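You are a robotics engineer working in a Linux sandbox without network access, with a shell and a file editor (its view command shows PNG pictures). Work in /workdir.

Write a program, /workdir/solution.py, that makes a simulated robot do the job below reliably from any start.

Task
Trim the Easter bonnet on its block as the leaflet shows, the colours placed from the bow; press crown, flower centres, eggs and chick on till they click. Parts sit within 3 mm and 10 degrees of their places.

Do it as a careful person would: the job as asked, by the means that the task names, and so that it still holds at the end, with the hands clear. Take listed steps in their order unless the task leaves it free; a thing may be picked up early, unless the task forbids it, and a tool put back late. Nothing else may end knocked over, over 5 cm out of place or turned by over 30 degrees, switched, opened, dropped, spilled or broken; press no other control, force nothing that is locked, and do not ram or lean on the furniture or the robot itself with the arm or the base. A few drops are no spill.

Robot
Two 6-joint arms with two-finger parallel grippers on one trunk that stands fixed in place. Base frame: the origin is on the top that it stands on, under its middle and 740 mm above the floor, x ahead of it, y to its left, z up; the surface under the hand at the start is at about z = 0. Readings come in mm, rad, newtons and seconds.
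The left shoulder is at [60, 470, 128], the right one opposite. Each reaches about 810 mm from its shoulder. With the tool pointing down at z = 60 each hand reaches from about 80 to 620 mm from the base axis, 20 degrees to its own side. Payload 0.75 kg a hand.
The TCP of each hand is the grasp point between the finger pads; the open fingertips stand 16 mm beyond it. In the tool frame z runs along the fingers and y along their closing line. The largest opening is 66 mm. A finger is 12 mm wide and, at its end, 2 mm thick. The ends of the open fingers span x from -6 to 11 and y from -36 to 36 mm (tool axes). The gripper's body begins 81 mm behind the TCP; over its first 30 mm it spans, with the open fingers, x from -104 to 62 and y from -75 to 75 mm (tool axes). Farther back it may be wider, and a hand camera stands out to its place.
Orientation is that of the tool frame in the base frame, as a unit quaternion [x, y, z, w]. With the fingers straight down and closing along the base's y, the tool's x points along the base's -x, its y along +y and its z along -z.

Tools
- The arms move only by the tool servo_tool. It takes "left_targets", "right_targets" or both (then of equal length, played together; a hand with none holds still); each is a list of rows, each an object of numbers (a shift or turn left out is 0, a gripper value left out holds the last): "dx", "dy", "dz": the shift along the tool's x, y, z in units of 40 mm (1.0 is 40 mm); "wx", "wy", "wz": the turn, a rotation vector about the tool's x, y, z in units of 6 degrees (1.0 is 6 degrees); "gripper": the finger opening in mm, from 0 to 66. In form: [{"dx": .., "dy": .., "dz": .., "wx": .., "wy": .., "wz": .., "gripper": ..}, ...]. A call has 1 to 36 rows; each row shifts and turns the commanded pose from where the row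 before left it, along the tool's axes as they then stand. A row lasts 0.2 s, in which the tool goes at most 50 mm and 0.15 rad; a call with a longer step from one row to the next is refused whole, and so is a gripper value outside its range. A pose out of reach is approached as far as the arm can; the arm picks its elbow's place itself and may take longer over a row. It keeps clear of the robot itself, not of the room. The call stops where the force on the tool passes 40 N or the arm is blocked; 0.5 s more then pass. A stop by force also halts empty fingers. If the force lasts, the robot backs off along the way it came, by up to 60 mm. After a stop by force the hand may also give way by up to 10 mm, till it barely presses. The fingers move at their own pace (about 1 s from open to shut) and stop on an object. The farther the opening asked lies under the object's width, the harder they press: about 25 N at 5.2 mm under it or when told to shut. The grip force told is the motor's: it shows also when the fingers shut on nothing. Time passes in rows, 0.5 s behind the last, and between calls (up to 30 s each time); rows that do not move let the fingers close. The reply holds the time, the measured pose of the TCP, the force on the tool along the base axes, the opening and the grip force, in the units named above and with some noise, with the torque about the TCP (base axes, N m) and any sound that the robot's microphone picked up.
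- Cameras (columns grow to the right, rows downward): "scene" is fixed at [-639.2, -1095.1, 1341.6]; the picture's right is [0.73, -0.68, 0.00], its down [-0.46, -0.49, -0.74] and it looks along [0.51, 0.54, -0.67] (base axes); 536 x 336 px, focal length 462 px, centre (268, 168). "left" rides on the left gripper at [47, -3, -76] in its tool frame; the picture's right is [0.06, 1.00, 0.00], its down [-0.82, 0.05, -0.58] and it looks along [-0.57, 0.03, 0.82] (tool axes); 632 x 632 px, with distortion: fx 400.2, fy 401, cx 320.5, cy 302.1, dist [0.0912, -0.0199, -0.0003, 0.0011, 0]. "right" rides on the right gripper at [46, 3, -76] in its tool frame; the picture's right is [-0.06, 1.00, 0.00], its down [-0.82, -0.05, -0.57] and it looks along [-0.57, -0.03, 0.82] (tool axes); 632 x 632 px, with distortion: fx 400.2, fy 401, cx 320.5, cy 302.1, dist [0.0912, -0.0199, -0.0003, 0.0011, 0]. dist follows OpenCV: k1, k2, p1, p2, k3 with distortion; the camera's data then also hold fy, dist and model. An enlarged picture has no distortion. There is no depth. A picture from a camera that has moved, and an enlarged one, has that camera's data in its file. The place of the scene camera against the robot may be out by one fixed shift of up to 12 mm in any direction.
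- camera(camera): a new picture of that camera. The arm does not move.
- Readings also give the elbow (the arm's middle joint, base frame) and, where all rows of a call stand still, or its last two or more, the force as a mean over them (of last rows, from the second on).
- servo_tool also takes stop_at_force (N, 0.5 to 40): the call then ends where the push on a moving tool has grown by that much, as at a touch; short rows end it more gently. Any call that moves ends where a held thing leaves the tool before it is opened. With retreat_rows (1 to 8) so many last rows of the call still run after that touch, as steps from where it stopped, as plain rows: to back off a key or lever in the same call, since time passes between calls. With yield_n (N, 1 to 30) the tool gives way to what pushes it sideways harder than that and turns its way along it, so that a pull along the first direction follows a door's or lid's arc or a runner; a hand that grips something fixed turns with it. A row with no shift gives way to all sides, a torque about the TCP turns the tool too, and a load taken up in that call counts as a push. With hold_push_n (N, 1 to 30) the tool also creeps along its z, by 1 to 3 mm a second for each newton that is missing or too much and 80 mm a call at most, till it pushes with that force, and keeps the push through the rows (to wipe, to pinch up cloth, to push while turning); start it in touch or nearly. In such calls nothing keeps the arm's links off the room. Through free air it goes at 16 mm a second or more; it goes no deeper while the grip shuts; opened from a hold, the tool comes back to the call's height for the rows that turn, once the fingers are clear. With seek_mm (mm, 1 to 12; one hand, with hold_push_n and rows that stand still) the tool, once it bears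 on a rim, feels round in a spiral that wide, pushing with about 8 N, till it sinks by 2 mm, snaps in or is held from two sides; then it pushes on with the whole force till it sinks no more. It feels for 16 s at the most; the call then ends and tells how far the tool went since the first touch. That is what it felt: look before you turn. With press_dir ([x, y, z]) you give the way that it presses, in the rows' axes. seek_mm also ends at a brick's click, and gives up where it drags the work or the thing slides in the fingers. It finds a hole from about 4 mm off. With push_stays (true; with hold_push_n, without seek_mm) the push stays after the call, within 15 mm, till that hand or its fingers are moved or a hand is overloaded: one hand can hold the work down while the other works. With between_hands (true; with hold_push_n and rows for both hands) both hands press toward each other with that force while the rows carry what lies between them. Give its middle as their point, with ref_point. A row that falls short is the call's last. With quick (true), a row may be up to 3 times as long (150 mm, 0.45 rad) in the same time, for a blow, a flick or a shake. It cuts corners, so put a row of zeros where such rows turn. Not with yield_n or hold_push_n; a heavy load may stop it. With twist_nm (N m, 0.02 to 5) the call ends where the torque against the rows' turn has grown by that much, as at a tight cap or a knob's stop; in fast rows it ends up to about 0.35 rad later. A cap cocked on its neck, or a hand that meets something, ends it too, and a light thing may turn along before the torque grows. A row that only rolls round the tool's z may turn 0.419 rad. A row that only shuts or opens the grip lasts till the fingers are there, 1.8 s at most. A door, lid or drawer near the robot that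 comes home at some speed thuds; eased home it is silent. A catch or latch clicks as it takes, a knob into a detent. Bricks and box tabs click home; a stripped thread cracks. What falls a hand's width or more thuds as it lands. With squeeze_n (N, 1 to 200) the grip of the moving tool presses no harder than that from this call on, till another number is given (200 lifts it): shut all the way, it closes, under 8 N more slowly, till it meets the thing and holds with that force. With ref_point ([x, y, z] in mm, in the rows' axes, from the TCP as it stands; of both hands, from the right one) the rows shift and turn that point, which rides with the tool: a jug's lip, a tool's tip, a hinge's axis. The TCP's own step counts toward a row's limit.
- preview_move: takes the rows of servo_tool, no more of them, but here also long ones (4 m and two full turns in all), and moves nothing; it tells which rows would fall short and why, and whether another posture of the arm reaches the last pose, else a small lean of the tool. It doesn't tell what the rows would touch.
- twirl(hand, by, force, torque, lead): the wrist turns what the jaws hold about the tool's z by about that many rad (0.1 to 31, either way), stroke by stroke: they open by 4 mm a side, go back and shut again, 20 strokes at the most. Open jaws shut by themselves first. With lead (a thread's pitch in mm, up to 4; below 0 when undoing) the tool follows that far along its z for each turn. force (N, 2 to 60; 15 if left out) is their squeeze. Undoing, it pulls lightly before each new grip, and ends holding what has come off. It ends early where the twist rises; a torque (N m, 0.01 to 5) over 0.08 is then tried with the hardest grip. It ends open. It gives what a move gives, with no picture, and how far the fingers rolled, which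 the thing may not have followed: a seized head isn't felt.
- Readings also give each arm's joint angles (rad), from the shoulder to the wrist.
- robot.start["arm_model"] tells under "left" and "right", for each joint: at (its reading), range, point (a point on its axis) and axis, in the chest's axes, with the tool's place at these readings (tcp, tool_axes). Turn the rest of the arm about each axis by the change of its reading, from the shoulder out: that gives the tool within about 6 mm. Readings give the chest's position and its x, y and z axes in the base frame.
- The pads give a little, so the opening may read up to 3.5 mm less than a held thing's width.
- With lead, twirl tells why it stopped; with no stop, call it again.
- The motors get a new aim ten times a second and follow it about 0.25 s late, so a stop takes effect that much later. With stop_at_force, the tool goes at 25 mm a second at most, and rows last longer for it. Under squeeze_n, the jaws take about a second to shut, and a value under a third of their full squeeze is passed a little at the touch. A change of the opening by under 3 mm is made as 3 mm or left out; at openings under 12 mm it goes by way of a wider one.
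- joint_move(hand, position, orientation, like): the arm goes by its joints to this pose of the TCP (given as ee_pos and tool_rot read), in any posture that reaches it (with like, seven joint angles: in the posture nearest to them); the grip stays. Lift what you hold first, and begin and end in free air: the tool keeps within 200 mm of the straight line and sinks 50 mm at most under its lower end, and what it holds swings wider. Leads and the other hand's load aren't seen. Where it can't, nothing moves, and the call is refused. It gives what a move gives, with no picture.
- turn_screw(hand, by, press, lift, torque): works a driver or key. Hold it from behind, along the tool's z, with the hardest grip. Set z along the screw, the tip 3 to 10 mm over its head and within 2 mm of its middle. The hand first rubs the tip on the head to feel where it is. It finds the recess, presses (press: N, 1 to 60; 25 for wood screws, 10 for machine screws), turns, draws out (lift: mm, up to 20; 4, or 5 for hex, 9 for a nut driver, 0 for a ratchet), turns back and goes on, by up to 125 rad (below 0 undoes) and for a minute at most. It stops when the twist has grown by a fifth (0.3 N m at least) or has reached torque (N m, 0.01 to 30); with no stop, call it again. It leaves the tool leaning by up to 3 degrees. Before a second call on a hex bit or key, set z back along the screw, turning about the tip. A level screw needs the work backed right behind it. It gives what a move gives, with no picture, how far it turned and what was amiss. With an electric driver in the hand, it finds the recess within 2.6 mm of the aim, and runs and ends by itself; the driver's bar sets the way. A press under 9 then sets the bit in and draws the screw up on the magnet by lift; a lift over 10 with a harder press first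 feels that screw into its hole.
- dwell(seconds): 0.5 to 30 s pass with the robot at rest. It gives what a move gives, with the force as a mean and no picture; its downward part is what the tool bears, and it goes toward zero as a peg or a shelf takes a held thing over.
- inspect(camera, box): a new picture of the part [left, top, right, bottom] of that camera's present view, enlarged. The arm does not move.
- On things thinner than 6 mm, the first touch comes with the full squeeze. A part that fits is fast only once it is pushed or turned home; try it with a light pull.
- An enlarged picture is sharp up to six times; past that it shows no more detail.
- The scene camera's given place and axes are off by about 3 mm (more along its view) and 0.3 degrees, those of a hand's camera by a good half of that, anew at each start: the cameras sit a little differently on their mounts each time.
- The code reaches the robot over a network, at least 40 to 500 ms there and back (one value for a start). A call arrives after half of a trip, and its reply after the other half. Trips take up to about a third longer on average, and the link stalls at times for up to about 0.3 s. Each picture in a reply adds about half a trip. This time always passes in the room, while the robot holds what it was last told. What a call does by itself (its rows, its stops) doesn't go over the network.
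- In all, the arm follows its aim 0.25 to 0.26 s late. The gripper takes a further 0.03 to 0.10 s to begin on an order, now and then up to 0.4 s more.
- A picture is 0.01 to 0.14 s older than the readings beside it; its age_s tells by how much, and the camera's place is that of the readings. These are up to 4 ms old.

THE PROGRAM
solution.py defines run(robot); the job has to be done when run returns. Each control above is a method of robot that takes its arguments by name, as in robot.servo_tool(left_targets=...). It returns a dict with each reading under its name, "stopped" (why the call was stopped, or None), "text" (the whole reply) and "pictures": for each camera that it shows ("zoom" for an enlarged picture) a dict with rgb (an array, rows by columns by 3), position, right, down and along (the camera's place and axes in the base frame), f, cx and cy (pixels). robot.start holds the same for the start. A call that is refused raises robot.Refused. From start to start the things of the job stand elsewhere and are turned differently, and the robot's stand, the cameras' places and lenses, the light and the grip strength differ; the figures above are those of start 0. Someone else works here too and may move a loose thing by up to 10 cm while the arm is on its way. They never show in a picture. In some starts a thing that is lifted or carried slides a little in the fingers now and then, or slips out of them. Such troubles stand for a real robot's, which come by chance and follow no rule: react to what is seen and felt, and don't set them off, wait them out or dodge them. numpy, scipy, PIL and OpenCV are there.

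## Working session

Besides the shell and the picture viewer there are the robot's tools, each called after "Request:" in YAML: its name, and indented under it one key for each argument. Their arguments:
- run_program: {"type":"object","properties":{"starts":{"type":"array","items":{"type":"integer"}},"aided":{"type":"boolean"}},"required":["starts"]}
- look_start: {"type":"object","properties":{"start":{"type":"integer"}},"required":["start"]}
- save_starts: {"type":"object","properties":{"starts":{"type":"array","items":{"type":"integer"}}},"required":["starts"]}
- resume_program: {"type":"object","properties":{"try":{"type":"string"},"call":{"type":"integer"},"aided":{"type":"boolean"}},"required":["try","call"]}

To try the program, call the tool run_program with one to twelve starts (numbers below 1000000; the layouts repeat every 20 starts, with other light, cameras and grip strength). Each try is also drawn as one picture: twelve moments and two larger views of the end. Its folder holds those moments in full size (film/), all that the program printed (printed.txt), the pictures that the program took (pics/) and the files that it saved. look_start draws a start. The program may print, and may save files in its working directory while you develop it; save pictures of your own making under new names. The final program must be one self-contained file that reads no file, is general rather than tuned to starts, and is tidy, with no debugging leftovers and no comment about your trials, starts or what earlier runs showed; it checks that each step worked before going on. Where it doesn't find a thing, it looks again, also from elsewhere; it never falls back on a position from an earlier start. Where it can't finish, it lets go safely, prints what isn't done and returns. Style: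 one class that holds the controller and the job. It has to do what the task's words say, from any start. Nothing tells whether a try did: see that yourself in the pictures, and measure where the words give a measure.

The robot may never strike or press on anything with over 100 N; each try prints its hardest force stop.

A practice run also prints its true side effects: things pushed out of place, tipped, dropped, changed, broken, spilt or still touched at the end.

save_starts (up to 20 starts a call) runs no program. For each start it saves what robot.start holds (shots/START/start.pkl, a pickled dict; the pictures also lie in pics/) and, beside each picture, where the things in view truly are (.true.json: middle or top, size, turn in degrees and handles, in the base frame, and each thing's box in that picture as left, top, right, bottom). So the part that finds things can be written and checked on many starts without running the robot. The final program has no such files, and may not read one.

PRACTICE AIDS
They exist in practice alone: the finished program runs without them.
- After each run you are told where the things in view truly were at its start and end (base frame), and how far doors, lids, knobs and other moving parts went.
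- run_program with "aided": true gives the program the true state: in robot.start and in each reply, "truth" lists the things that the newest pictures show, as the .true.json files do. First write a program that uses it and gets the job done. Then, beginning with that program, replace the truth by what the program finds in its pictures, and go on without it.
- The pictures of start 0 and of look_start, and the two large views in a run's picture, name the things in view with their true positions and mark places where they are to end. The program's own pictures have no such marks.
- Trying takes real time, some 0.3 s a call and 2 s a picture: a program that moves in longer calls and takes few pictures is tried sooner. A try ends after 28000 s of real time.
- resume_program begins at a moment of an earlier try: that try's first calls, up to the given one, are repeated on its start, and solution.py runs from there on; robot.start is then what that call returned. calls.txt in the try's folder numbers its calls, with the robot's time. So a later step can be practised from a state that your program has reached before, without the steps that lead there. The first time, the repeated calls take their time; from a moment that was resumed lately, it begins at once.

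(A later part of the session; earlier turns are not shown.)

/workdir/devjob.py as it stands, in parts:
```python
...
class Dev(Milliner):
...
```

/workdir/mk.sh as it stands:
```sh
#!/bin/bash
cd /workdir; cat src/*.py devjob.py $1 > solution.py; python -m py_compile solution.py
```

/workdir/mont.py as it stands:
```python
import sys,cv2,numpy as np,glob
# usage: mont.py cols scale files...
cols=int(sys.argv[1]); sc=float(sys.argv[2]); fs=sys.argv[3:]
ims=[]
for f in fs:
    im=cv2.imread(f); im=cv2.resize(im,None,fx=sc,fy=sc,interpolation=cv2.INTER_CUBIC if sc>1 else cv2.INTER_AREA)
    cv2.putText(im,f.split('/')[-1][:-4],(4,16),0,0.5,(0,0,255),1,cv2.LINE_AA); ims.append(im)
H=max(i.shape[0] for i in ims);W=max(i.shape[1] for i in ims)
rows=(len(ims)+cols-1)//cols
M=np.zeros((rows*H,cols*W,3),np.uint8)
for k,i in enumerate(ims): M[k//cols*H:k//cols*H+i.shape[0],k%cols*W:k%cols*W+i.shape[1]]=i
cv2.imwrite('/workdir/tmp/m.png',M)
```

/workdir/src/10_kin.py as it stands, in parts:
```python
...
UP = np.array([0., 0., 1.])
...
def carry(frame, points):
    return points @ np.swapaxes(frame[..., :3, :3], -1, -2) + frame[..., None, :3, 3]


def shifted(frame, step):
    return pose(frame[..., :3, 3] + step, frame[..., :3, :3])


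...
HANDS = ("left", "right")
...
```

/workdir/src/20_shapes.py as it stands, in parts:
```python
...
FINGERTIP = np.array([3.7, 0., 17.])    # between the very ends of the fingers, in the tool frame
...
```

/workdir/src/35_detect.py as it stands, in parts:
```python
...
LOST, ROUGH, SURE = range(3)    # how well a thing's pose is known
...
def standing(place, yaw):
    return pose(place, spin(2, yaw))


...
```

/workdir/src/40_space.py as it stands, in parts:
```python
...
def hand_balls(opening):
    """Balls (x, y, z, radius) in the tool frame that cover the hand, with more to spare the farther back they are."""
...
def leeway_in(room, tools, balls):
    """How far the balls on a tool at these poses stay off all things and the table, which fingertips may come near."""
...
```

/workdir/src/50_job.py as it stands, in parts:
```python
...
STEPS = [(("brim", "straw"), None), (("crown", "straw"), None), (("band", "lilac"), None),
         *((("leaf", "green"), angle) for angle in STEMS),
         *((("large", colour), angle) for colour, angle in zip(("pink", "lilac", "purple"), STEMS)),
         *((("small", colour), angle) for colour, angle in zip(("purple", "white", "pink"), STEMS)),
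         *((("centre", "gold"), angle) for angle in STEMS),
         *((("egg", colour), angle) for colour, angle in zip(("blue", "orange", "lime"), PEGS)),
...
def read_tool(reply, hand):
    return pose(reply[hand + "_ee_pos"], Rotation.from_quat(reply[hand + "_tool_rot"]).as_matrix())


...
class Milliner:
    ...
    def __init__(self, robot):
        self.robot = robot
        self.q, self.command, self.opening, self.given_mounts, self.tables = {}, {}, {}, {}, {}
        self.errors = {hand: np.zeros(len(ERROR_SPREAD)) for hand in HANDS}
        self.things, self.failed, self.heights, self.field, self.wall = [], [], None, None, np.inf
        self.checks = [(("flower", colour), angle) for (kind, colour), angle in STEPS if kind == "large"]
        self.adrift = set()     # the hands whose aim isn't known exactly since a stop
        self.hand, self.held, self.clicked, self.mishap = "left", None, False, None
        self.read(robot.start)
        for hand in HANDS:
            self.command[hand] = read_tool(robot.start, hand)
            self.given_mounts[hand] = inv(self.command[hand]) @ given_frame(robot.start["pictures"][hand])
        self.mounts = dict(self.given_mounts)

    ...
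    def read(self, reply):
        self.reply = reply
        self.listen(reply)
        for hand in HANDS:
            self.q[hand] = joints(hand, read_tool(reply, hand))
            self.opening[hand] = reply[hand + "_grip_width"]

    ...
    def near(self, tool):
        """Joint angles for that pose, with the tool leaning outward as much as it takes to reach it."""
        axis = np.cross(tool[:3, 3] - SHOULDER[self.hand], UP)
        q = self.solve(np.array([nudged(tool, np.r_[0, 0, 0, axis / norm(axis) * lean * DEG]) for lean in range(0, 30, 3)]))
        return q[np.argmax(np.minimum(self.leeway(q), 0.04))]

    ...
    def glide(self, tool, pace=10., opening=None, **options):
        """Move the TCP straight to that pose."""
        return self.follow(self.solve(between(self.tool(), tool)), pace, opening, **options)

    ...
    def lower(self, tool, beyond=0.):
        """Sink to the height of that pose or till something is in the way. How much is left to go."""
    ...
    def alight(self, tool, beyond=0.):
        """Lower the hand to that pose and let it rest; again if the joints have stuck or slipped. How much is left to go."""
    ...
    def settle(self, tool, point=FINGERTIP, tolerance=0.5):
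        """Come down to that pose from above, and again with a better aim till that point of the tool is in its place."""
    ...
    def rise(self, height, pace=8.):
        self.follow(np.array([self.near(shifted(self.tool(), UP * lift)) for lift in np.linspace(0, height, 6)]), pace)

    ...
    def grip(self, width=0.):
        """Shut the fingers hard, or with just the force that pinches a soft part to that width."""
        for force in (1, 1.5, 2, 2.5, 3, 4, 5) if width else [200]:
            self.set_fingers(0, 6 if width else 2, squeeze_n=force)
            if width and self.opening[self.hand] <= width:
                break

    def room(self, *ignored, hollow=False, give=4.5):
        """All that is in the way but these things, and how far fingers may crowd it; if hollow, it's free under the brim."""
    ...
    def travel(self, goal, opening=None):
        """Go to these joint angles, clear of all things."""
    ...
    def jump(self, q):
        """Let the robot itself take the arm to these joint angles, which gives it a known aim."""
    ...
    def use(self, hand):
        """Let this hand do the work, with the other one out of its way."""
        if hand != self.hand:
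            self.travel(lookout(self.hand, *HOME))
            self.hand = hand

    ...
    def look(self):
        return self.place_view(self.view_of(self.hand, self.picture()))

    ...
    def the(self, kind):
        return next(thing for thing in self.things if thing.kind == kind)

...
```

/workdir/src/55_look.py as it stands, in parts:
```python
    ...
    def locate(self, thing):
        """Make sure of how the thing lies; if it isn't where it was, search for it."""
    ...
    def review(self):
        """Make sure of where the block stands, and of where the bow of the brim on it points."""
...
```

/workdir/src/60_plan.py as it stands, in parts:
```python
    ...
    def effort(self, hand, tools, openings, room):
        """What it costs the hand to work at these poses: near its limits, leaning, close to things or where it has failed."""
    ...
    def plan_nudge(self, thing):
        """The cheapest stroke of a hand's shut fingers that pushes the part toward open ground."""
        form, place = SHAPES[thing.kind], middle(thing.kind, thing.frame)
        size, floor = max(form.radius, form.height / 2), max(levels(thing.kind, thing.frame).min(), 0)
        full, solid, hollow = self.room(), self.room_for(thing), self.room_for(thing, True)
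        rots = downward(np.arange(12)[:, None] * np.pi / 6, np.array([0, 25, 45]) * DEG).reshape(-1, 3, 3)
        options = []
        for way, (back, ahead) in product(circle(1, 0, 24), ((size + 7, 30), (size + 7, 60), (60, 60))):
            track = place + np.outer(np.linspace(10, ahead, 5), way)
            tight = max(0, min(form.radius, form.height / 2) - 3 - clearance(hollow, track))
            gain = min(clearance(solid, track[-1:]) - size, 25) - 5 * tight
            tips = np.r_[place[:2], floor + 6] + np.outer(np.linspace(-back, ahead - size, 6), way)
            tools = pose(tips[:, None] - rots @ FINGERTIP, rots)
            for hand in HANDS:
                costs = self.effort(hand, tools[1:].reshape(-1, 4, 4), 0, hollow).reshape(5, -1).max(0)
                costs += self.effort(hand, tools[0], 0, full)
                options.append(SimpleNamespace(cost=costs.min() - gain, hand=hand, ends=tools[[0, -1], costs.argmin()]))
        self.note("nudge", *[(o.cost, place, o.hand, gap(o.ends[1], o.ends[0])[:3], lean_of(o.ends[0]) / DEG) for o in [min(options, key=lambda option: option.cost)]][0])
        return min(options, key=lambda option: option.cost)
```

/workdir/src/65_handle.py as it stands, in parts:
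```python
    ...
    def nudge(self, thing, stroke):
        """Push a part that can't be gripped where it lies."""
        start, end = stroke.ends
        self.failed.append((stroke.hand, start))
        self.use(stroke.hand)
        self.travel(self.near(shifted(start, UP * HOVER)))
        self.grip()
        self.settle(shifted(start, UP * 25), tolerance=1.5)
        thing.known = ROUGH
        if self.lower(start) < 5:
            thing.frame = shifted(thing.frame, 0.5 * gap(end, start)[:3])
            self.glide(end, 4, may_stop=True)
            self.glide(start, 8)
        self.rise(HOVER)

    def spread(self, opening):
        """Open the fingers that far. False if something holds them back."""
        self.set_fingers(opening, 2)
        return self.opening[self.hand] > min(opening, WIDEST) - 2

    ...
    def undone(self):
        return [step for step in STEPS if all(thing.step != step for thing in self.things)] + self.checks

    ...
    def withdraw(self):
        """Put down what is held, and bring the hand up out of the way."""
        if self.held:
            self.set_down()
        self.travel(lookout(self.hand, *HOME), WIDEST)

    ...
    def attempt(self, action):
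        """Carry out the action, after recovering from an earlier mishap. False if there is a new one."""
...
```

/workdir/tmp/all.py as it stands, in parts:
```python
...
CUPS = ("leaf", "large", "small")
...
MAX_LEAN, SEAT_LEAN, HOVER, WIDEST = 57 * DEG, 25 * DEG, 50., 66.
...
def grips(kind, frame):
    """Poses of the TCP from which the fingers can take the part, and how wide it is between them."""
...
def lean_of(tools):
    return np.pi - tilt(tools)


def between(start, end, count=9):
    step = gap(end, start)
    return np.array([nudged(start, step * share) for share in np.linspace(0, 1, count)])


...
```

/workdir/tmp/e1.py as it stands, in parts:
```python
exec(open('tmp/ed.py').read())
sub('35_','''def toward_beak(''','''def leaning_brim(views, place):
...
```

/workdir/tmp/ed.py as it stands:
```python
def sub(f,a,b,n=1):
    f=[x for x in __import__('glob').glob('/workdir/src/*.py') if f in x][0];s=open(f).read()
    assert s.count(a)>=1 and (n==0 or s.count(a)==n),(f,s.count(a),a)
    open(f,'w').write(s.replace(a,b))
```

```bash
cd /workdir && head -c 4200 runs/084_start227/printed.txt; ls runs/084_start227 | tr '\n' ' '
```

```text
[449 1082s l] inspect ('leaf', 'green') 0.75 0.99 0.75 [281.08 325.91   5.81] 1 -0.61 
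[451 1090s l] review 0.94 205.0 [-0.37 -0.29  1.14  0.32  0.14 -2.92]
[451 1090s l] bonnet 0.98 193.0 [-0.13  0.04  0.   -0.07 -0.15  2.18] 40.74
[451 1090s l] in_place leaf [  9.34  54.52 -44.03  -0.    -1.06 -27.95]
[451 1090s l] plan [inf inf]
[451 1090s l] move (('leaf', 'green'), 320) ('leaf', 'green') inf [281.08 325.91   5.81] 1.25
[451 1090s l] nudge 8.73 [281.08 325.91   5.81] left [-86.93 -23.29   0.  ] 25.0
[456 1111s l] settled 0 [ 0.28 -0.19 -0.71]
[465 1143s l] inspect ('leaf', 'green') 0.92 0.99 0.9 [273.43 326.58   6.09] 1 -0.17 
[467 1152s l] review 0.93 204.0 [ 0.08  0.13  0.02  0.03  0.13 -3.17]
[467 1152s l] bonnet 0.98 193.0 [-0.1   0.04 -0.02 -0.06 -0.13  3.14] 40.74
[467 1152s l] in_place leaf [  1.6   54.96 -43.73  -0.7   -0.02  22.52]
[467 1152s l] plan [inf inf]
[467 1152s l] move (('leaf', 'green'), 320) ('leaf', 'green') inf [273.43 326.58   6.09] 0.77
[467 1152s l] nudge 6.32 [273.43 326.58   6.09] left [77.94 45.    0.  ] 25.0
[472 1174s l] settled 0 [ 0.17 -0.43 -0.07]
[481 1208s l] inspect ('leaf', 'green') 0.15 0.89 0.12 [276.14 334.02   9.  ] 169 -0.31 
[483 1212s l] sweep ('leaf', 'green') ('leaf', np.float64(0.55), array([271., 332.,   2.]), 153)
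[486 1224s l] sweep ('leaf', 'green') ('leaf', np.float64(0.55), array([271., 332.,   3.]), 15)
[491 1241s l] inspect ('leaf', 'green') 0.9 0.99 0.89 [271.24 331.15   6.36] 1 0.1 
[493 1249s l] review 0.94 207.0 [ 0.22 -0.32 -0.35  0.1   0.17 -2.32]
[493 1249s l] bonnet 0.98 194.0 [-0.1   0.04 -0.03 -0.06 -0.16  2.34] 40.35
[493 1249s l] in_place leaf [ -0.66  59.88 -43.1    0.07  -0.59 -25.97]
[493 1249s l] plan [35.66 40.37]
[493 1249s l] move (('leaf', 'green'), 320) ('leaf', 'green') 35.66 left True 23.01 0.2 [271.24 331.15   6.36] 0.78
[495 1253s l] refit leaf 0.98 0.99 [-0.21 -0.39  0.63  0.23  0.35 -0.11] 0.87 0
[499 1263s l] settled 2 [0.38 0.53 0.52]
[500 1263s l] refit leaf 0.99 0.99 [-0.05 -0.11 -0.06  0.08  0.13  0.01] 0.89 0
[504 1268s l] refit leaf 0.98 0.99 [-0.42 -0.07 -0.05  0.04  0.   -0.05] 0.88 0
[507 1275s l] gripped leaf -0.43 52.9 0.8 [-1.7  -0.25 -0.15]
[510 1280s l] searched
[510 1280s l] hold 0.58 0.97 [-1.15  0.06  2.    0.61 -8.27  0.38] 47.9
[510 1280s l] plan [ inf 9.32]
[512 1286s l] hold 0.58 0.97 [-0.1   0.01  0.08 -0.    0.81  0.11] 47.9
[514 1290s l] settled 0 [-0.33 -0.64 -3.68]
[516 1293s l] put -0.21 [ 0.66  0.17 -0.16 -0.28 -0.79 -0.1 ]
[519 1299s l] in_place leaf [197.52  43.5  -43.47   0.07   0.19 -25.54]
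[519 1299s l] move (('leaf', 'green'), 320) ('leaf', 'green') 1.79 left True 0.0 0.2 [469.5  314.75   6.  ] 0.0
[522 1308s l] refit leaf 0.94 0.99 [ 0.32  2.49  1.01  0.01 -0.18  0.38] 1.0 0
[525 1315s l] settled 1 [-0.18  0.12 -0.16]
[526 1315s l] refit leaf 0.92 0.99 [-0.31 -0.08  0.02 -0.01 -0.09 -0.03] 1.0 0
[529 1320s l] refit leaf 0.89 0.99 [ 0.03 -0.27 -0.18  0.07 -0.06  0.03] 0.97 0
[530 1323s l] gripped leaf -0.21 49.3 5.8 [-0.51  0.58 -0.1 ]
[532 1326s l] hold 0.8 0.98 [-2.56  0.09  1.96  0.02 -2.85  0.28] 47.9
[534 1332s l] hold 0.85 0.96 [-0.1   0.02  0.24  0.12 -0.32  0.08] 47.9
[534 1332s l] bonnet 0.93 43.0 [-0.5   0.44 -0.14 -0.07  0.05  0.22] 40.22
[537 1336s l] hold 0.83 0.96 [ 0.05  0.01 -0.07 -0.06  0.15 -0.03] 47.9
[537 1336s l] bonnet 0.97 138.0 [ 0.24  0.13 -0.25  0.14 -0.14  0.08] 39.96
[541 1346s l] settled 2 [ 0.21  0.01 -0.38]
[543 1348s l] hold 0.82 0.97 [-0.36 -0.02 -0.11  0.12 -2.28 -0.01] 47.9
[543 1348s l] entered [ 0.65 -0.47  0.18 -0.62 -2.48  0.06] [0.6, -0.7, 3.1]
[544 1351s l] lowered -1.28 [-0.42 -0.09 -1.28 -0.66 -2.31 -0.18] [-0.1, -1.1, 2.8]
[548 1357s l] bonnet 0.97 138.0 [-1.04  0.52  0.05  0.    0.1   0.42] 40.01
[548 1357s l] seat leaf 0.93 0.98
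[548 1357s l] in_place leaf [-0.31  0.2   0.43 -0.04 -0.13 -0.38]
[548 1357s l] DONE (('leaf', 'green'), 320)
[548 1357s l] checkpoint 
=== displace
[548 1357s l] remount 1.05 [317.69 226.02  40.01] 0.2 [297.69 311.02  40.2 ] 0.17
[551 1365s l] settled 0 [-0.45  0.03 -2.31]
[554 1372s l] crown gripped 53.5 [-0.75  0.57 -0.09]
[559 1387s l] settled 1 [-0.23  0.94  0.09]
  [562] TEXT ['heard: pop'] ['heard']
[562 1394s l] remounted [-0calls.txt ck_548.pkl d_446.jpg d_449.jpg d_451.jpg d_463.jpg d_465.jpg d_467.jpg d_478.jpg d_481.jpg d_483.jpg d_486.jpg d_488.jpg d_491.jpg d_493.jpg d_495.jpg d_500.jpg d_504.jpg d_510.jpg d_512.jpg d_522.jpg d_526.jpg d_529.jpg d_532.jpg d_534.jpg d_537.jpg d_543.jpg d_548.jpg film film.png pics printed.txt solution.py v_446.pkl v_449.pkl v_451.pkl v_463.pkl v_465.pkl v_467.pkl v_478.pkl v_481.pkl v_483.pkl v_486.pkl v_488.pkl v_491.pkl v_493.pkl v_495.pkl v_500.pkl v_504.pkl v_510.pkl v_512.pkl v_522.pkl v_526.pkl v_529.pkl v_532.pkl v_534.pkl v_537.pkl v_543.pkl v_548.pkl v_566.pkl v_569.pkl v_572.pkl v_574.pkl v_577.pkl 
```

View /workdir/runs/084_start227/film.png

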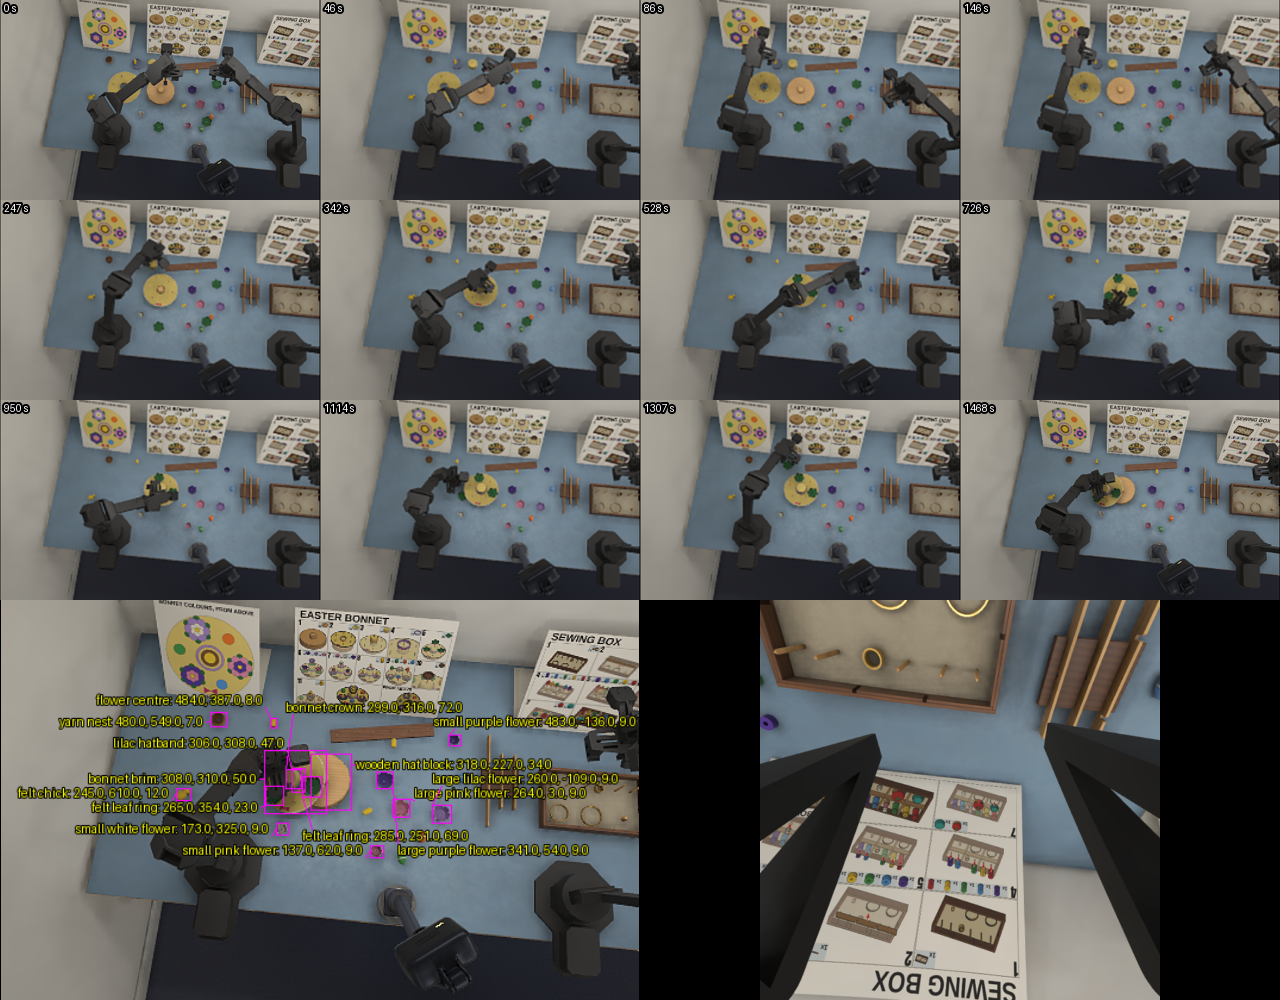

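```bash
cd /workdir && sed -n '451,482p' runs/084_start227/calls.txt | tr '\n' ';'; R=runs/084_start227; python mont.py 4 0.6 $R/d_449.jpg $R/d_463.jpg $R/d_465.jpg $R/d_478.jpg $R/d_481.jpg $R/d_504.jpg $(ls $R/pics/*left.png | sort -t/ -k4 -n | tail -3 | head -2)
```

```text
451 1090.6 s camera;452 1101.2 s servo_tool;453 1105.4 s servo_tool;454 1107.4 s servo_tool;455 1109.2 s servo_tool;456 1111.0 s servo_tool;457 1114.0 s servo_tool;458 1115.0 s servo_tool;459 1122.4 s servo_tool;460 1126.8 s servo_tool;461 1130.1 s servo_tool;462 1134.5 s servo_tool;463 1134.7 s camera;464 1142.6 s servo_tool;465 1142.9 s camera;466 1152.0 s servo_tool;467 1152.3 s camera;468 1164.2 s servo_tool;469 1168.4 s servo_tool;470 1170.4 s servo_tool;471 1172.2 s servo_tool;472 1174.1 s servo_tool;473 1177.1 s servo_tool;474 1184.7 s servo_tool;475 1189.1 s servo_tool;476 1192.3 s servo_tool;477 1195.6 s servo_tool;478 1196.0 s camera;479 1204.5 s servo_tool;480 1207.5 s servo_tool;481 1207.7 s camera;482 1212.3 s servo_tool;
```

View /workdir/tmp/m.png

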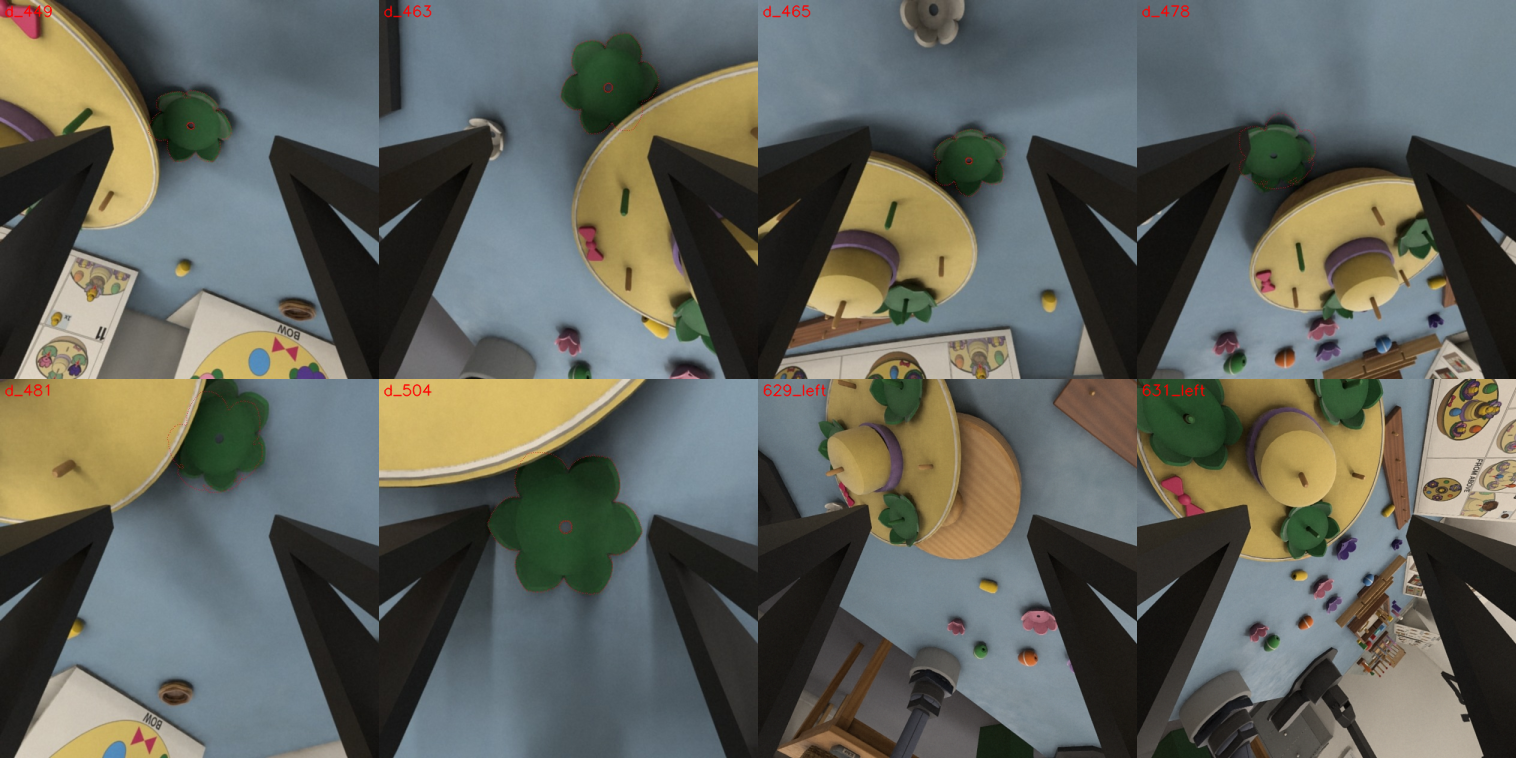

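```bash
cd /workdir && python - <<'EOF'
exec(open('tmp/ed.py').read())
sub('65_','''            self.glide(start, 8)
        self.rise(HOVER)''','''            way_back = between(end, start, 20)[1:]
            self.glide(way_back[np.argmax(np.minimum(leeway_in(self.room(thing), way_back, hand_balls(0)), 0))], 8)
        self.rise(HOVER)''')
sub('65_','''"""Push a part that can't be gripped where it lies."""''','''"""Push a part that can't be gripped where it lies, and draw back just till the hand can rise."""''')
EOF
cat > exp/s3.py <<'EOF'
def displace(m,off,z):
    print('=== displace',off)
    brim,block,crown=m.the('brim'),m.the('block'),m.the('crown');was=brim.frame;m.use('left')
    tools=shifted(grips('crown',crown.frame)[0],5*UP);room=m.room(*(t for t in m.things if t.step))
    tool=tools[np.argmin(m.effort('left',tools,WIDEST,room)+20*lean_of(tools)**2)]
    m.travel(m.near(shifted(tool,UP*60)),WIDEST);m.settle(shifted(tool,UP*30),tolerance=1.5);m.alight(tool);m.grip();m.rise(45)
    m.glide(shifted(tool,np.r_[off,45]),8);m.glide(shifted(tool,np.r_[off,z]),4);m.spread(WIDEST);m.rise(80)
    block.known=ROUGH
    for _ in range(4):
        if block.known==SURE: break
        m.attempt(m.advance)
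def run(robot):
    m=Dev(robot,'/workdir/tmp/ck_227.pkl');m.robot.real=780
    for h in HANDS: m.command[h]=read_tool(robot.start,h)
    try:
        m.jump(m.q['left'])
        for _ in range(25):
            if m.undone()[0]!=STEPS[5]: break
            m.attempt(m.advance)
        displace(m,[-20.,85],31)
        displace(m,[-30.,-18],31)
        m.withdraw()
    except Cap: print('CAP')
    print('END',len(m.undone()))
EOF
./mk.sh exp/s3.py
```

```text
(no output)
```

Request:
resume_program:
  try: "082_start227"
  call: 443

```text
start 227: the program ran to its end; ended at 1871 s after 273 calls; force stops 0; side effects: none; picture: runs/085_start227/film.png
truly, at the start (base frame, mm): wooden hat block middle [314.0, 230.0, 34.0], turned -83.0 degrees; bonnet brim middle [323.0, 438.0, 13.0], turned -90.0 degrees; lilac hatband middle [470.0, 384.0, 7.0], turned -81.0 degrees; yarn nest middle [480.0, 549.0, 7.0], turned 39.0 degrees; felt leaf ring middle [114.0, 221.0, 6.0], turned 14.0 degrees; large pink flower middle [264.0, 3.0, 9.0], turned 0.0 degrees; small purple flower middle [483.0, -136.0, 9.0], turned 30.0 degrees; felt leaf ring middle [391.0, -82.0, 6.0], turned 10.0 degrees; large lilac flower middle [260.0, -109.0, 9.0], turned -164.0 degrees; small white flower middle [173.0, 325.0, 9.0], turned -93.0 degrees; felt leaf ring middle [169.0, -37.0, 6.0], turned -67.0 degrees; large purple flower middle [341.0, 54.0, 9.0], turned -53.0 degrees; small pink flower middle [137.0, 62.0, 9.0], turned -26.0 degrees; bonnet crown middle [473.0, 292.0, 26.0], turned -62.0 degrees; felt chick middle [245.0, 610.0, 12.0], turned 42.0 degrees; flower centre middle [481.0, 394.0, 11.0], turned -160.0 degrees
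truly, at the end (base frame, mm): bonnet brim middle [319.0, 228.0, 53.0], turned -94.0 degrees; lilac hatband middle [318.0, 227.0, 50.0], turned -86.0 degrees; yarn nest middle [480.0, 549.0, 7.0], turned 39.0 degrees; felt leaf ring middle [302.0, 163.0, 49.0], turned 26.0 degrees; large pink flower middle [264.0, 3.0, 9.0], turned 0.0 degrees; small purple flower middle [483.0, -136.0, 9.0], turned 30.0 degrees; felt leaf ring middle [271.0, 274.0, 49.0], turned -153.0 degrees; large lilac flower middle [260.0, -109.0, 9.0], turned -164.0 degrees; small white flower middle [173.0, 325.0, 9.0], turned -93.0 degrees; felt leaf ring middle [381.0, 246.0, 49.0], turned -34.0 degrees; large purple flower middle [341.0, 54.0, 9.0], turned -53.0 degrees; small pink flower middle [137.0, 62.0, 9.0], turned -26.0 degrees; bonnet crown middle [319.0, 228.0, 69.0], turned -70.0 degrees; felt chick middle [245.0, 610.0, 12.0], turned 42.0 degrees; flower centre middle [484.0, 387.0, 8.0], turned -90.0 degrees; blue felt egg middle [372.0, -168.0, 12.0], turned -69.0 degrees
ttled 1 [-0.38  0.41 -1.44]
[604 1564s l] refit leaf 0.9 0.99 [-0.2   0.14  0.1  -0.06 -0.04 -0.02] 1.0 0
[607 1568s l] refit leaf 0.87 0.99 [-0.   -0.12 -0.14 -0.02 -0.1   0.01] 1.0 0
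[613 1581s l] gripped leaf -1.01 53.5 1.4 [ 0.25 -0.43 -0.51]
[615 1584s l] searched
[615 1584s l] hold 0.75 0.98 [-2.1   0.07  4.06  0.19 -3.45  0.19] 50.4
[617 1590s l] hold 0.81 0.96 [ 0.22 -0.01 -0.13  0.01  0.53  0.02] 48.7
[617 1590s l] bonnet 0.97 109.0 [-0.38  0.25  0.01 -0.02  0.1  -0.13] 40.09
[620 1595s l] hold 0.84 0.96 [ 0.02 -0.01  0.01  0.01  0.07  0.05] 48.7
[620 1595s l] bonnet 0.98 253.0 [-0.05 -0.02  0.04 -0.   -0.01  0.  ] 40.14
[627 1612s l] settled 5 [-0.25  0.54 -0.76]
[629 1614s l] hold 0.86 0.97 [-0.03  0.02 -0.05 -0.1  -0.21 -0.08] 48.7
[629 1614s l] entered [ 0.38 -0.91 -0.43 -0.87 -0.56 -0.13] [0.5, -1.0, 2.1]
[630 1617s l] lowered -1.29 [-0.03 -0.75 -1.29 -0.92 -0.5  -0.25] [0.8, -1.6, 3.5]
[634 1623s l] bonnet 0.98 156.0 [-0.07 -0.09  0.15  0.01  0.06 -0.12] 40.29
[634 1623s l] seat leaf 0.92 0.98
[634 1623s l] in_place leaf [-0.3  -0.19  0.46  0.07 -0.32  0.16]
[634 1623s l] DONE (('leaf', 'green'), 320)
[634 1623s l] checkpoint 
=== displace [-20.0, 85]
[637 1631s l] settled 0 [ 1.05  0.68 -2.42]
[647 1655s l] review 0.23 33.0 False
[650 1665s l] review 0.14 28.0 False
[653 1681s l] review 0.1 14.0 False
[655 1686s l] review 0.14 26.0 False
[658 1698s l] review 0.1 24.0 False
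[658 1698s l] remount 1.9 [300.35 307.82  36.34] 22.54 [318.66 226.25  40.2 ] 0.46
[661 1713s l] settled 0 [-0.28 -0.2  -1.21]
[664 1720s l] crown gripped 53.8 [-0.79 -0.41  0.45]
[668 1735s l] settled 0 [ 0.09 -0.07 -1.6 ]
[671 1741s l] remounted [-0.44 -0.09  0.04]
[675 1749s l] review 0.87 196.0 [ 0.    1.02 -0.02 -0.   -0.01  2.78]
[675 1749s l] bonnet 0.98 174.0 [-0.11  0.18 -0.29 -0.27 -0.13  2.66] 39.9
=== displace [-30.0, -18]
[678 1757s l] settled 0 [-0.21 -0.26 -2.14]
[688 1780s l] review 0.08 10.0 False
[691 1792s l] review 0.16 35.0 False
[693 1798s l] review 0.1 16.0 False
[696 1812s l] review 0.1 14.0 False
[698 1819s l] review 0.29 51.0 False
[698 1819s l] remount 1.65 [236.81 192.87  34.81] 21.98 [318.67 226.02  40.2 ] 1.03
[701 1830s l] settled 0 [ 0.74 -0.05 -1.95]
[704 1837s l] crown gripped 53.8 [-1.02 -0.34 -0.08]
[708 1852s l] settled 0 [ 0.31  0.39 -2.43]
[711 1858s l] remounted [-0.59 -0.44 -0.47]
[715 1866s l] review 0.86 193.0 [ 0.5  -0.01  0.31  0.01 -0.11  5.5 ]
[715 1866s l] bonnet 0.96 162.0 [-0.06  0.03 -0.18 -0.02 -0.04  1.97] 40.33
END 17
```

```bash
cd /workdir && grep -v "settled\|in_place\|review\| bonnet " runs/085_start227/printed.txt | head -60 | cut -c1-200
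```

```text
[449 1082s l] inspect ('leaf', 'green') 0.82 0.99 0.81 [280.92 326.16   6.05] 1 -0.27 
[451 1090s l] plan [inf inf]
[451 1090s l] move (('leaf', 'green'), 320) ('leaf', 'green') inf [280.92 326.16   6.05] 0.93
[451 1090s l] nudge 8.33 [280.92 326.16   6.05] left [-86.93 -23.29   0.  ] 25.0
[466 1142s l] inspect ('leaf', 'green') 0.85 0.99 0.84 [274.28 326.89   6.12] 2 -0.48 
[468 1149s l] plan [inf inf]
[468 1149s l] move (('leaf', 'green'), 320) ('leaf', 'green') inf [274.28 326.89   6.12] 1.8
[468 1149s l] nudge 5.85 [274.28 326.89   6.12] left [77.94 45.    0.  ] 25.0
[482 1201s l] inspect ('leaf', 'green') 0.86 0.99 0.85 [281.07 330.38   6.13] 0 0.06 
[484 1207s l] plan [inf inf]
[484 1207s l] move (('leaf', 'green'), 320) ('leaf', 'green') inf [281.07 330.38   6.13] 0.23
[484 1207s l] nudge 6.55 [281.07 330.38   6.13] left [77.94 45.    0.  ] 45.0
[484 1207s l] route 1220 1214
[499 1262s l] inspect ('leaf', 'green') 0.29 0.88 0.25 [290.51 336.3   13.91] 5 6.23 
[501 1268s l] sweep ('leaf', 'green') ('leaf', np.float64(0.62), array([286., 334.,   7.]), 0)
[506 1283s l] inspect ('leaf', 'green') 0.85 0.99 0.85 [286.29 333.28   6.19] 1 -0.13 
[508 1290s l] plan [inf inf]
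[508 1290s l] move (('leaf', 'green'), 320) ('leaf', 'green') inf [286.29 333.28   6.19] 0.95
[508 1290s l] nudge 1.52 [286.29 333.28   6.19] left [-90.   0.   0.] 45.0
[520 1333s l] inspect ('leaf', 'green') 0.9 0.99 0.89 [269.31 344.65   6.13] 0 -0.01 
[520 1333s l] move (('leaf', 'green'), 320) ('leaf', 'green') 2.07 left True 0.22 0.25 [269.31 344.65   6.13] 0.43
[520 1333s l] nudge -21.6 [269.31 344.65   6.13] left [63.64 63.64  0.  ] 0.0
[533 1379s l] inspect ('leaf', 'green') 0.21 0.77 0.15 [273.55 352.55  19.7 ] 8 11.06 
[535 1385s l] sweep ('leaf', 'green') ('leaf', np.float64(0.74), array([269., 345.,   7.]), 2)
[540 1402s l] inspect ('leaf', 'green') 0.78 0.99 0.78 [269.07 344.46   5.8 ] 1 -0.63 
[540 1402s l] move (('leaf', 'green'), 320) ('leaf', 'green') 2.13 left True 1.2 0.25 [269.07 344.46   5.8 ] 1.25
[542 1411s l] refit leaf 0.9 0.99 [-0.07  0.51  0.87  0.01  0.76 -0.07] 1.0 0
[546 1418s l] refit leaf 0.9 0.99 [-0.19  0.06  0.26  0.    0.23 -0.03] 1.0 0
[549 1422s l] refit leaf 0.89 0.99 [ 0.12  0.04 -0.29  0.    0.16 -0.06] 0.98 0
[555 1435s l] gripped leaf -0.39 55.2 2.1 [-0.16  0.08 -0.28]
[557 1438s l] searched
[557 1438s l] hold 0.79 0.99 [-1.79  0.21  4.15 -0.08 -3.53 -0.49] 51.8
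  [558] TEXT ['stopped in row 11 (left hand): the held thing left the tool; the commanded pose is now the measured one'] []
[558 1443s l] MISHAP stopped in row 11 (left hand): the held thing left the tool; the commanded pose is now the measured one ('leaf', 'green') [230.53 328.35 139.93] @ play:1260 < follow:1278 < travel
[564 1454s l] sweep ('leaf', 'green') ('leaf', np.float64(0.83), array([246., 377.,   3.]), 180)
[568 1468s l] inspect ('leaf', 'green') 0.83 0.97 0.8 [245.52 377.02   2.79] 180 -1.83 
[568 1468s l] plan [  inf   inf 43.36 43.63 43.73]
[568 1468s l] move (('leaf', 'green'), 320) ('leaf', 'green') 43.36 left False 41.0 90.0 [245.52 377.02   2.79] 179.55
[570 1475s l] refit leaf 0.51 0.98 [ 0.17  0.12  0.36 -1.05  0.36  0.77] 0.92 179
[576 1488s l] refit leaf 0.45 0.98 [ 0.08 -0.02  0.44 -0.96  0.83 -0.94] 1.0 177
[580 1493s l] refit leaf 0.55 0.96 [-0.06  0.12  0.37 -0.41  0.35 -0.34] 0.99 177
[581 1497s l] gripped leaf -1.68 47.3 1.5 [-0.63  0.93 -1.57]
[583 1499s l] searched
[583 1499s l] hold 0.62 0.96 [-2.5  -0.01  2.79  0.03 -1.15  0.11] 47.0
[583 1499s l] plan [  inf   inf 40.23 40.53 40.66]
[583 1499s l] route 1174 1157
[587 1519s l] hold 0.63 0.96 [ 0.01 -0.    0.01 -0.02  0.09 -0.02] 47.0
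[590 1525s l] put -0.98 [-0.28  0.06 -0.98 -0.04 -0.56 -0.13]
[598 1549s l] inspect ('leaf', 'green') 0.88 0.99 0.88 [470.82 347.2    6.27] 1 0.09 
[598 1549s l] move (('leaf', 'green'), 320) ('leaf', 'green') 1.83 left True 0.47 0.25 [470.82 347.2    6.27] 0.54
[600 1556s l] refit leaf 0.93 0.99 [-0.24  0.28  0.87 -0.39  0.13 -0.03] 1.0 0
[604 1564s l] refit leaf 0.9 0.99 [-0.2   0.14  0.1  -0.06 -0.04 -0.02] 1.0 0
[607 1568s l] refit leaf 0.87 0.99 [-0.   -0.12 -0.14 -0.02 -0.1   0.01] 1.0 0
[613 1581s l] gripped leaf -1.01 53.5 1.4 [ 0.25 -0.43 -0.51]
[615 1584s l] searched
[615 1584s l] hold 0.75 0.98 [-2.1   0.07  4.06  0.19 -3.45  0.19] 50.4
[617 1590s l] hold 0.81 0.96 [ 0.22 -0.01 -0.13  0.01  0.53  0.02] 48.7
[620 1595s l] hold 0.84 0.96 [ 0.02 -0.01  0.01  0.01  0.07  0.05] 48.7
[629 1614s l] hold 0.86 0.97 [-0.03  0.02 -0.05 -0.1  -0.21 -0.08] 48.7
[629 1614s l] entered [ 0.38 -0.91 -0.43 -0.87 -0.56 -0.13] [0.5, -1.0, 2.1]
```

```bash
cd /workdir && cat > exp/s4.py <<'EOF'
def run(robot):
    m=Dev(robot,'/workdir/tmp/ck_227.pkl');m.robot.real=200
    for h in HANDS: m.command[h]=read_tool(robot.start,h)
    try:
        m.jump(m.q['left'])
        t=next(t for t in m.things if t.kind=='leaf' and not t.step);t.frame=standing([281,326,0],0)
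        s=m.plan_nudge(t);start,end=s.ends
        tip=lambda: carry(m.tool(),FINGERTIP[None])[0]
        print('plan',carry(s.ends,FINGERTIP[None])[:,0],start[:3,:3])
        m.travel(m.near(shifted(start,UP*HOVER)));m.grip();m.settle(shifted(start,UP*25),tolerance=1.5)
        print(m.lower(start),tip());m.look()
        for tool in between(start,end,8)[1:]:
            m.glide(tool,4,may_stop=True);print(tip(),m.reply['left_force']);m.look()
        m.rise(40);m.look()
    except Cap: print('CAP')
EOF
./mk.sh exp/s4.py
```

```text
(no output)
```

Request:
resume_program:
  try: "082_start227"
  call: 443

```text
start 227: the program ran to its end; ended at 1108 s after 23 calls; force stops 0; side effects: none; picture: runs/086_start227/film.png
truly, at the start (base frame, mm): wooden hat block middle [314.0, 230.0, 34.0], turned -83.0 degrees; bonnet brim middle [323.0, 438.0, 13.0], turned -90.0 degrees; lilac hatband middle [470.0, 384.0, 7.0], turned -81.0 degrees; yarn nest middle [480.0, 549.0, 7.0], turned 39.0 degrees; felt leaf ring middle [114.0, 221.0, 6.0], turned 14.0 degrees; large pink flower middle [264.0, 3.0, 9.0], turned 0.0 degrees; small purple flower middle [483.0, -136.0, 9.0], turned 30.0 degrees; felt leaf ring middle [391.0, -82.0, 6.0], turned 10.0 degrees; large lilac flower middle [260.0, -109.0, 9.0], turned -164.0 degrees; small white flower middle [173.0, 325.0, 9.0], turned -93.0 degrees; felt leaf ring middle [169.0, -37.0, 6.0], turned -67.0 degrees; large purple flower middle [341.0, 54.0, 9.0], turned -53.0 degrees; small pink flower middle [137.0, 62.0, 9.0], turned -26.0 degrees; bonnet crown middle [473.0, 292.0, 26.0], turned -62.0 degrees; felt chick middle [245.0, 610.0, 12.0], turned 42.0 degrees; flower centre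 middle [481.0, 394.0, 11.0], turned -160.0 degrees
truly, at the end (base frame, mm): wooden hat block middle [318.0, 228.0, 34.0], turned -83.0 degrees; bonnet brim middle [318.0, 227.0, 53.0], turned -94.0 degrees; lilac hatband middle [318.0, 227.0, 50.0], turned -86.0 degrees; yarn nest middle [480.0, 549.0, 7.0], turned 39.0 degrees; felt leaf ring middle [302.0, 163.0, 49.0], turned 26.0 degrees; large pink flower middle [264.0, 3.0, 9.0], turned 0.0 degrees; small purple flower middle [483.0, -136.0, 9.0], turned 30.0 degrees; felt leaf ring middle [271.0, 327.0, 6.0], turned -66.0 degrees; large lilac flower middle [260.0, -109.0, 9.0], turned -164.0 degrees; small white flower middle [173.0, 325.0, 9.0], turned -93.0 degrees; felt leaf ring middle [382.0, 245.0, 49.0], turned -34.0 degrees; large purple flower middle [341.0, 54.0, 9.0], turned -53.0 degrees; small pink flower middle [137.0, 62.0, 9.0], turned -26.0 degrees; bonnet crown middle [318.0, 227.0, 69.0], turned -70.0 degrees; felt chick middle [245.0, 610.0, 12.0], turned 42.0 degrees; flower centre middle [484.0, 387.0, 8.0], turned -90.0 degrees
[444 1068s l] nudge 8.4 [281. 326.   6.] left [-86.93 -23.29   0.  ] 25.0
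plan [[338.96 341.53   6.  ]
 [252.02 318.24   6.  ]] [[ 0.    1.   -0.  ]
 [ 0.91 -0.   -0.42]
 [-0.42  0.   -0.91]]
[448 1080s l] settled 0 [ 0.91  0.35 -2.18]
-0.3822168236237715 [337.9  340.63   5.65]
[326.28 338.37   5.47] [0.6, 0.0, -1.7]
[313.61 334.79   5.87] [0.2, 0.7, -1.6]
[301.45 332.46   6.87] [0.7, 0.1, -0.6]
[289.45 328.27   6.38] [-0.7, -1.1, -0.2]
[276.91 325.26   6.39] [0.8, 0.6, -1.2]
[264.36 321.26   6.02] [0.7, 0.4, 0.4]
[251.57 319.14   4.56] [0.7, 0.0, -2.2]
```

```bash
cd /workdir && python mont.py 5 0.5 $(ls runs/086_start227/pics/*left.png | sort -t/ -k4 -n | tail -9)
```

```text
(no output)
```

View /workdir/tmp/m.png

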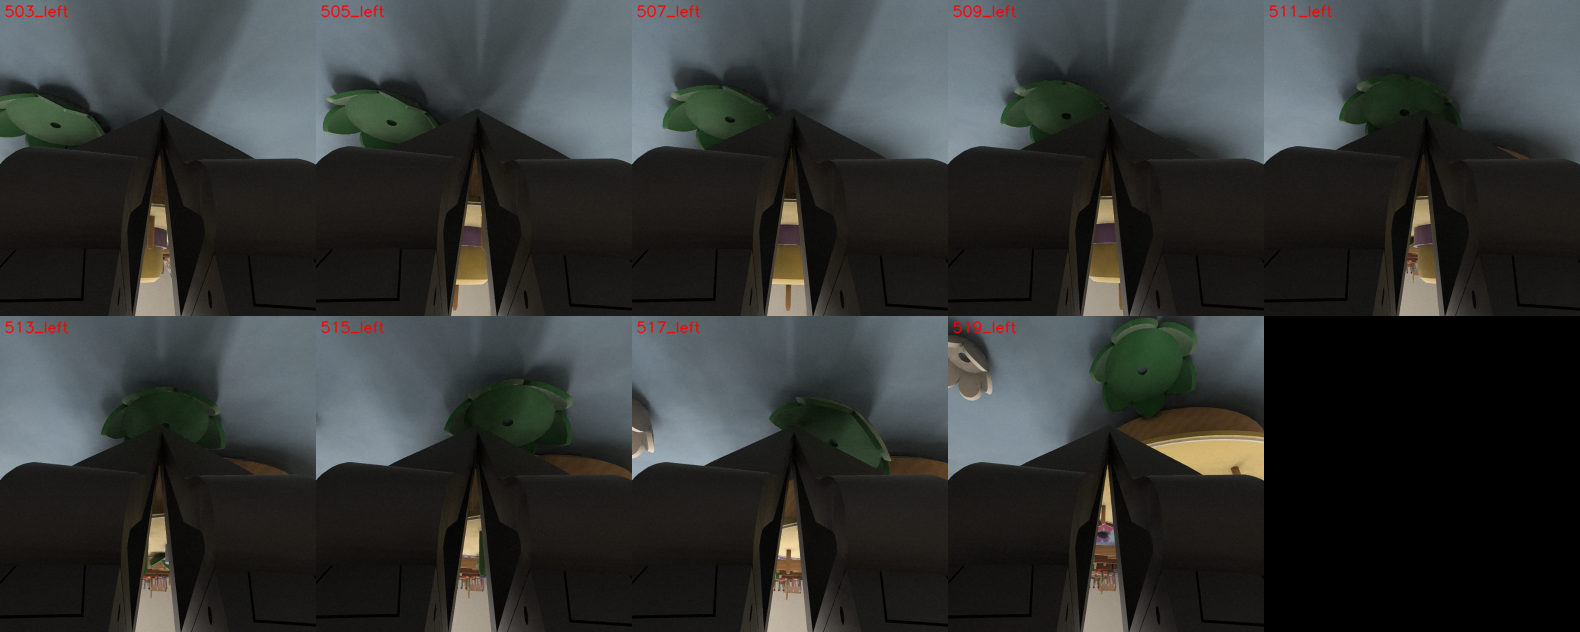

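```bash
cd /workdir && python - <<'EOF'
exec(open('tmp/ed.py').read())
sub('60_','''floor + 6] + np.outer''','''floor + min(6, form.height / 5)] + np.outer''')
sub('60_','''                costs += self.effort(hand, tools[0], 0, full)
''','''                costs += self.effort(hand, tools[0], 0, full) + rides_over
''')
sub('60_','''            for hand in HANDS:
                costs = self.effort(hand, tools[1:]''','''            rides_over = 30 * np.maximum(0.4 - rots[:, :, 2] @ way, 0) * (thing.kind in CUPS)    # unless the fingertips lead
            for hand in HANDS:
                costs = self.effort(hand, tools[1:]''')
EOF
cat > exp/s4.py <<'EOF'
def run(robot):
    m=Dev(robot,'/workdir/tmp/ck_227.pkl');m.robot.real=240
    for h in HANDS: m.command[h]=read_tool(robot.start,h)
    try:
        m.jump(m.q['left'])
        t=next(t for t in m.things if t.kind=='leaf' and not t.step);t.frame=standing([281,326,0],0)
        for _ in range(2):
            s=m.plan_nudge(t);print(s.ends[0][:3,2]);m.nudge(t,s);m.locate(t);print('AT',t.frame[:3,3])
        m.review()
    except Cap: print('CAP')
EOF
./mk.sh exp/s4.py
```

```text
(no output)
```

Request:
resume_program:
  try: "082_start227"
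  call: 443

```text
start 227: the program ran to its end; ended at 1170 s after 28 calls; force stops 0; side effects: none; picture: runs/087_start227/film.png
truly, at the start (base frame, mm): wooden hat block middle [314.0, 230.0, 34.0], turned -83.0 degrees; bonnet brim middle [323.0, 438.0, 13.0], turned -90.0 degrees; lilac hatband middle [470.0, 384.0, 7.0], turned -81.0 degrees; yarn nest middle [480.0, 549.0, 7.0], turned 39.0 degrees; felt leaf ring middle [114.0, 221.0, 6.0], turned 14.0 degrees; large pink flower middle [264.0, 3.0, 9.0], turned 0.0 degrees; small purple flower middle [483.0, -136.0, 9.0], turned 30.0 degrees; felt leaf ring middle [391.0, -82.0, 6.0], turned 10.0 degrees; large lilac flower middle [260.0, -109.0, 9.0], turned -164.0 degrees; small white flower middle [173.0, 325.0, 9.0], turned -93.0 degrees; felt leaf ring middle [169.0, -37.0, 6.0], turned -67.0 degrees; large purple flower middle [341.0, 54.0, 9.0], turned -53.0 degrees; small pink flower middle [137.0, 62.0, 9.0], turned -26.0 degrees; bonnet crown middle [473.0, 292.0, 26.0], turned -62.0 degrees; felt chick middle [245.0, 610.0, 12.0], turned 42.0 degrees; flower centre middle [481.0, 394.0, 11.0], turned -160.0 degrees
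truly, at the end (base frame, mm): bonnet brim middle [318.0, 227.0, 53.0], turned -94.0 degrees; lilac hatband middle [318.0, 227.0, 50.0], turned -86.0 degrees; yarn nest middle [480.0, 549.0, 7.0], turned 39.0 degrees; felt leaf ring middle [302.0, 163.0, 49.0], turned 26.0 degrees; large pink flower middle [264.0, 3.0, 9.0], turned 0.0 degrees; small purple flower middle [483.0, -136.0, 9.0], turned 30.0 degrees; felt leaf ring middle [271.0, 341.0, 6.0], turned -53.0 degrees; large lilac flower middle [260.0, -109.0, 9.0], turned -164.0 degrees; small white flower middle [173.0, 325.0, 9.0], turned -93.0 degrees; felt leaf ring middle [382.0, 245.0, 49.0], turned -34.0 degrees; large purple flower middle [341.0, 54.0, 9.0], turned -53.0 degrees; small pink flower middle [137.0, 62.0, 9.0], turned -26.0 degrees; bonnet crown middle [318.0, 227.0, 69.0], turned -70.0 degrees; felt chick middle [245.0, 610.0, 12.0], turned 42.0 degrees; blue felt egg middle [372.0, -168.0, 12.0], turned -69.0 degrees; flower centre middle [456.0, 34.0, 8.0], turned -89.0 degrees
[444 1068s l] nudge 12.87 [281. 326.   6.] left [-86.93 -23.29   0.  ] 45.0
[-0.35 -0.61 -0.71]
[448 1081s l] settled 0 [ 0.58 -0.26 -2.73]
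[456 1110s l] inspect ('leaf', 'green') 0.91 0.99 0.9 [240.87 301.69   6.17] 1 -0.04 
AT [240.9  301.63   0.17]
[456 1110s l] nudge 6.11 [240.87 301.69   6.17] left [45.   77.94  0.  ] 45.0
[ 0.61  0.35 -0.71]
[460 1128s l] settled 0 [-0.19 -0.73 -1.74]
[469 1160s l] inspect ('leaf', 'green') 0.9 0.99 0.9 [272.54 339.42   6.43] 1 0.12 
AT [272.63 339.42   0.43]
[471 1169s l] review 0.9 194.0 [ 0.19  0.38  0.72  0.37  0.12 -3.5 ]
[471 1169s l] bonnet 0.98 171.0 [-0.1   0.03 -0.1  -0.12 -0.05  2.91] 40.22
```

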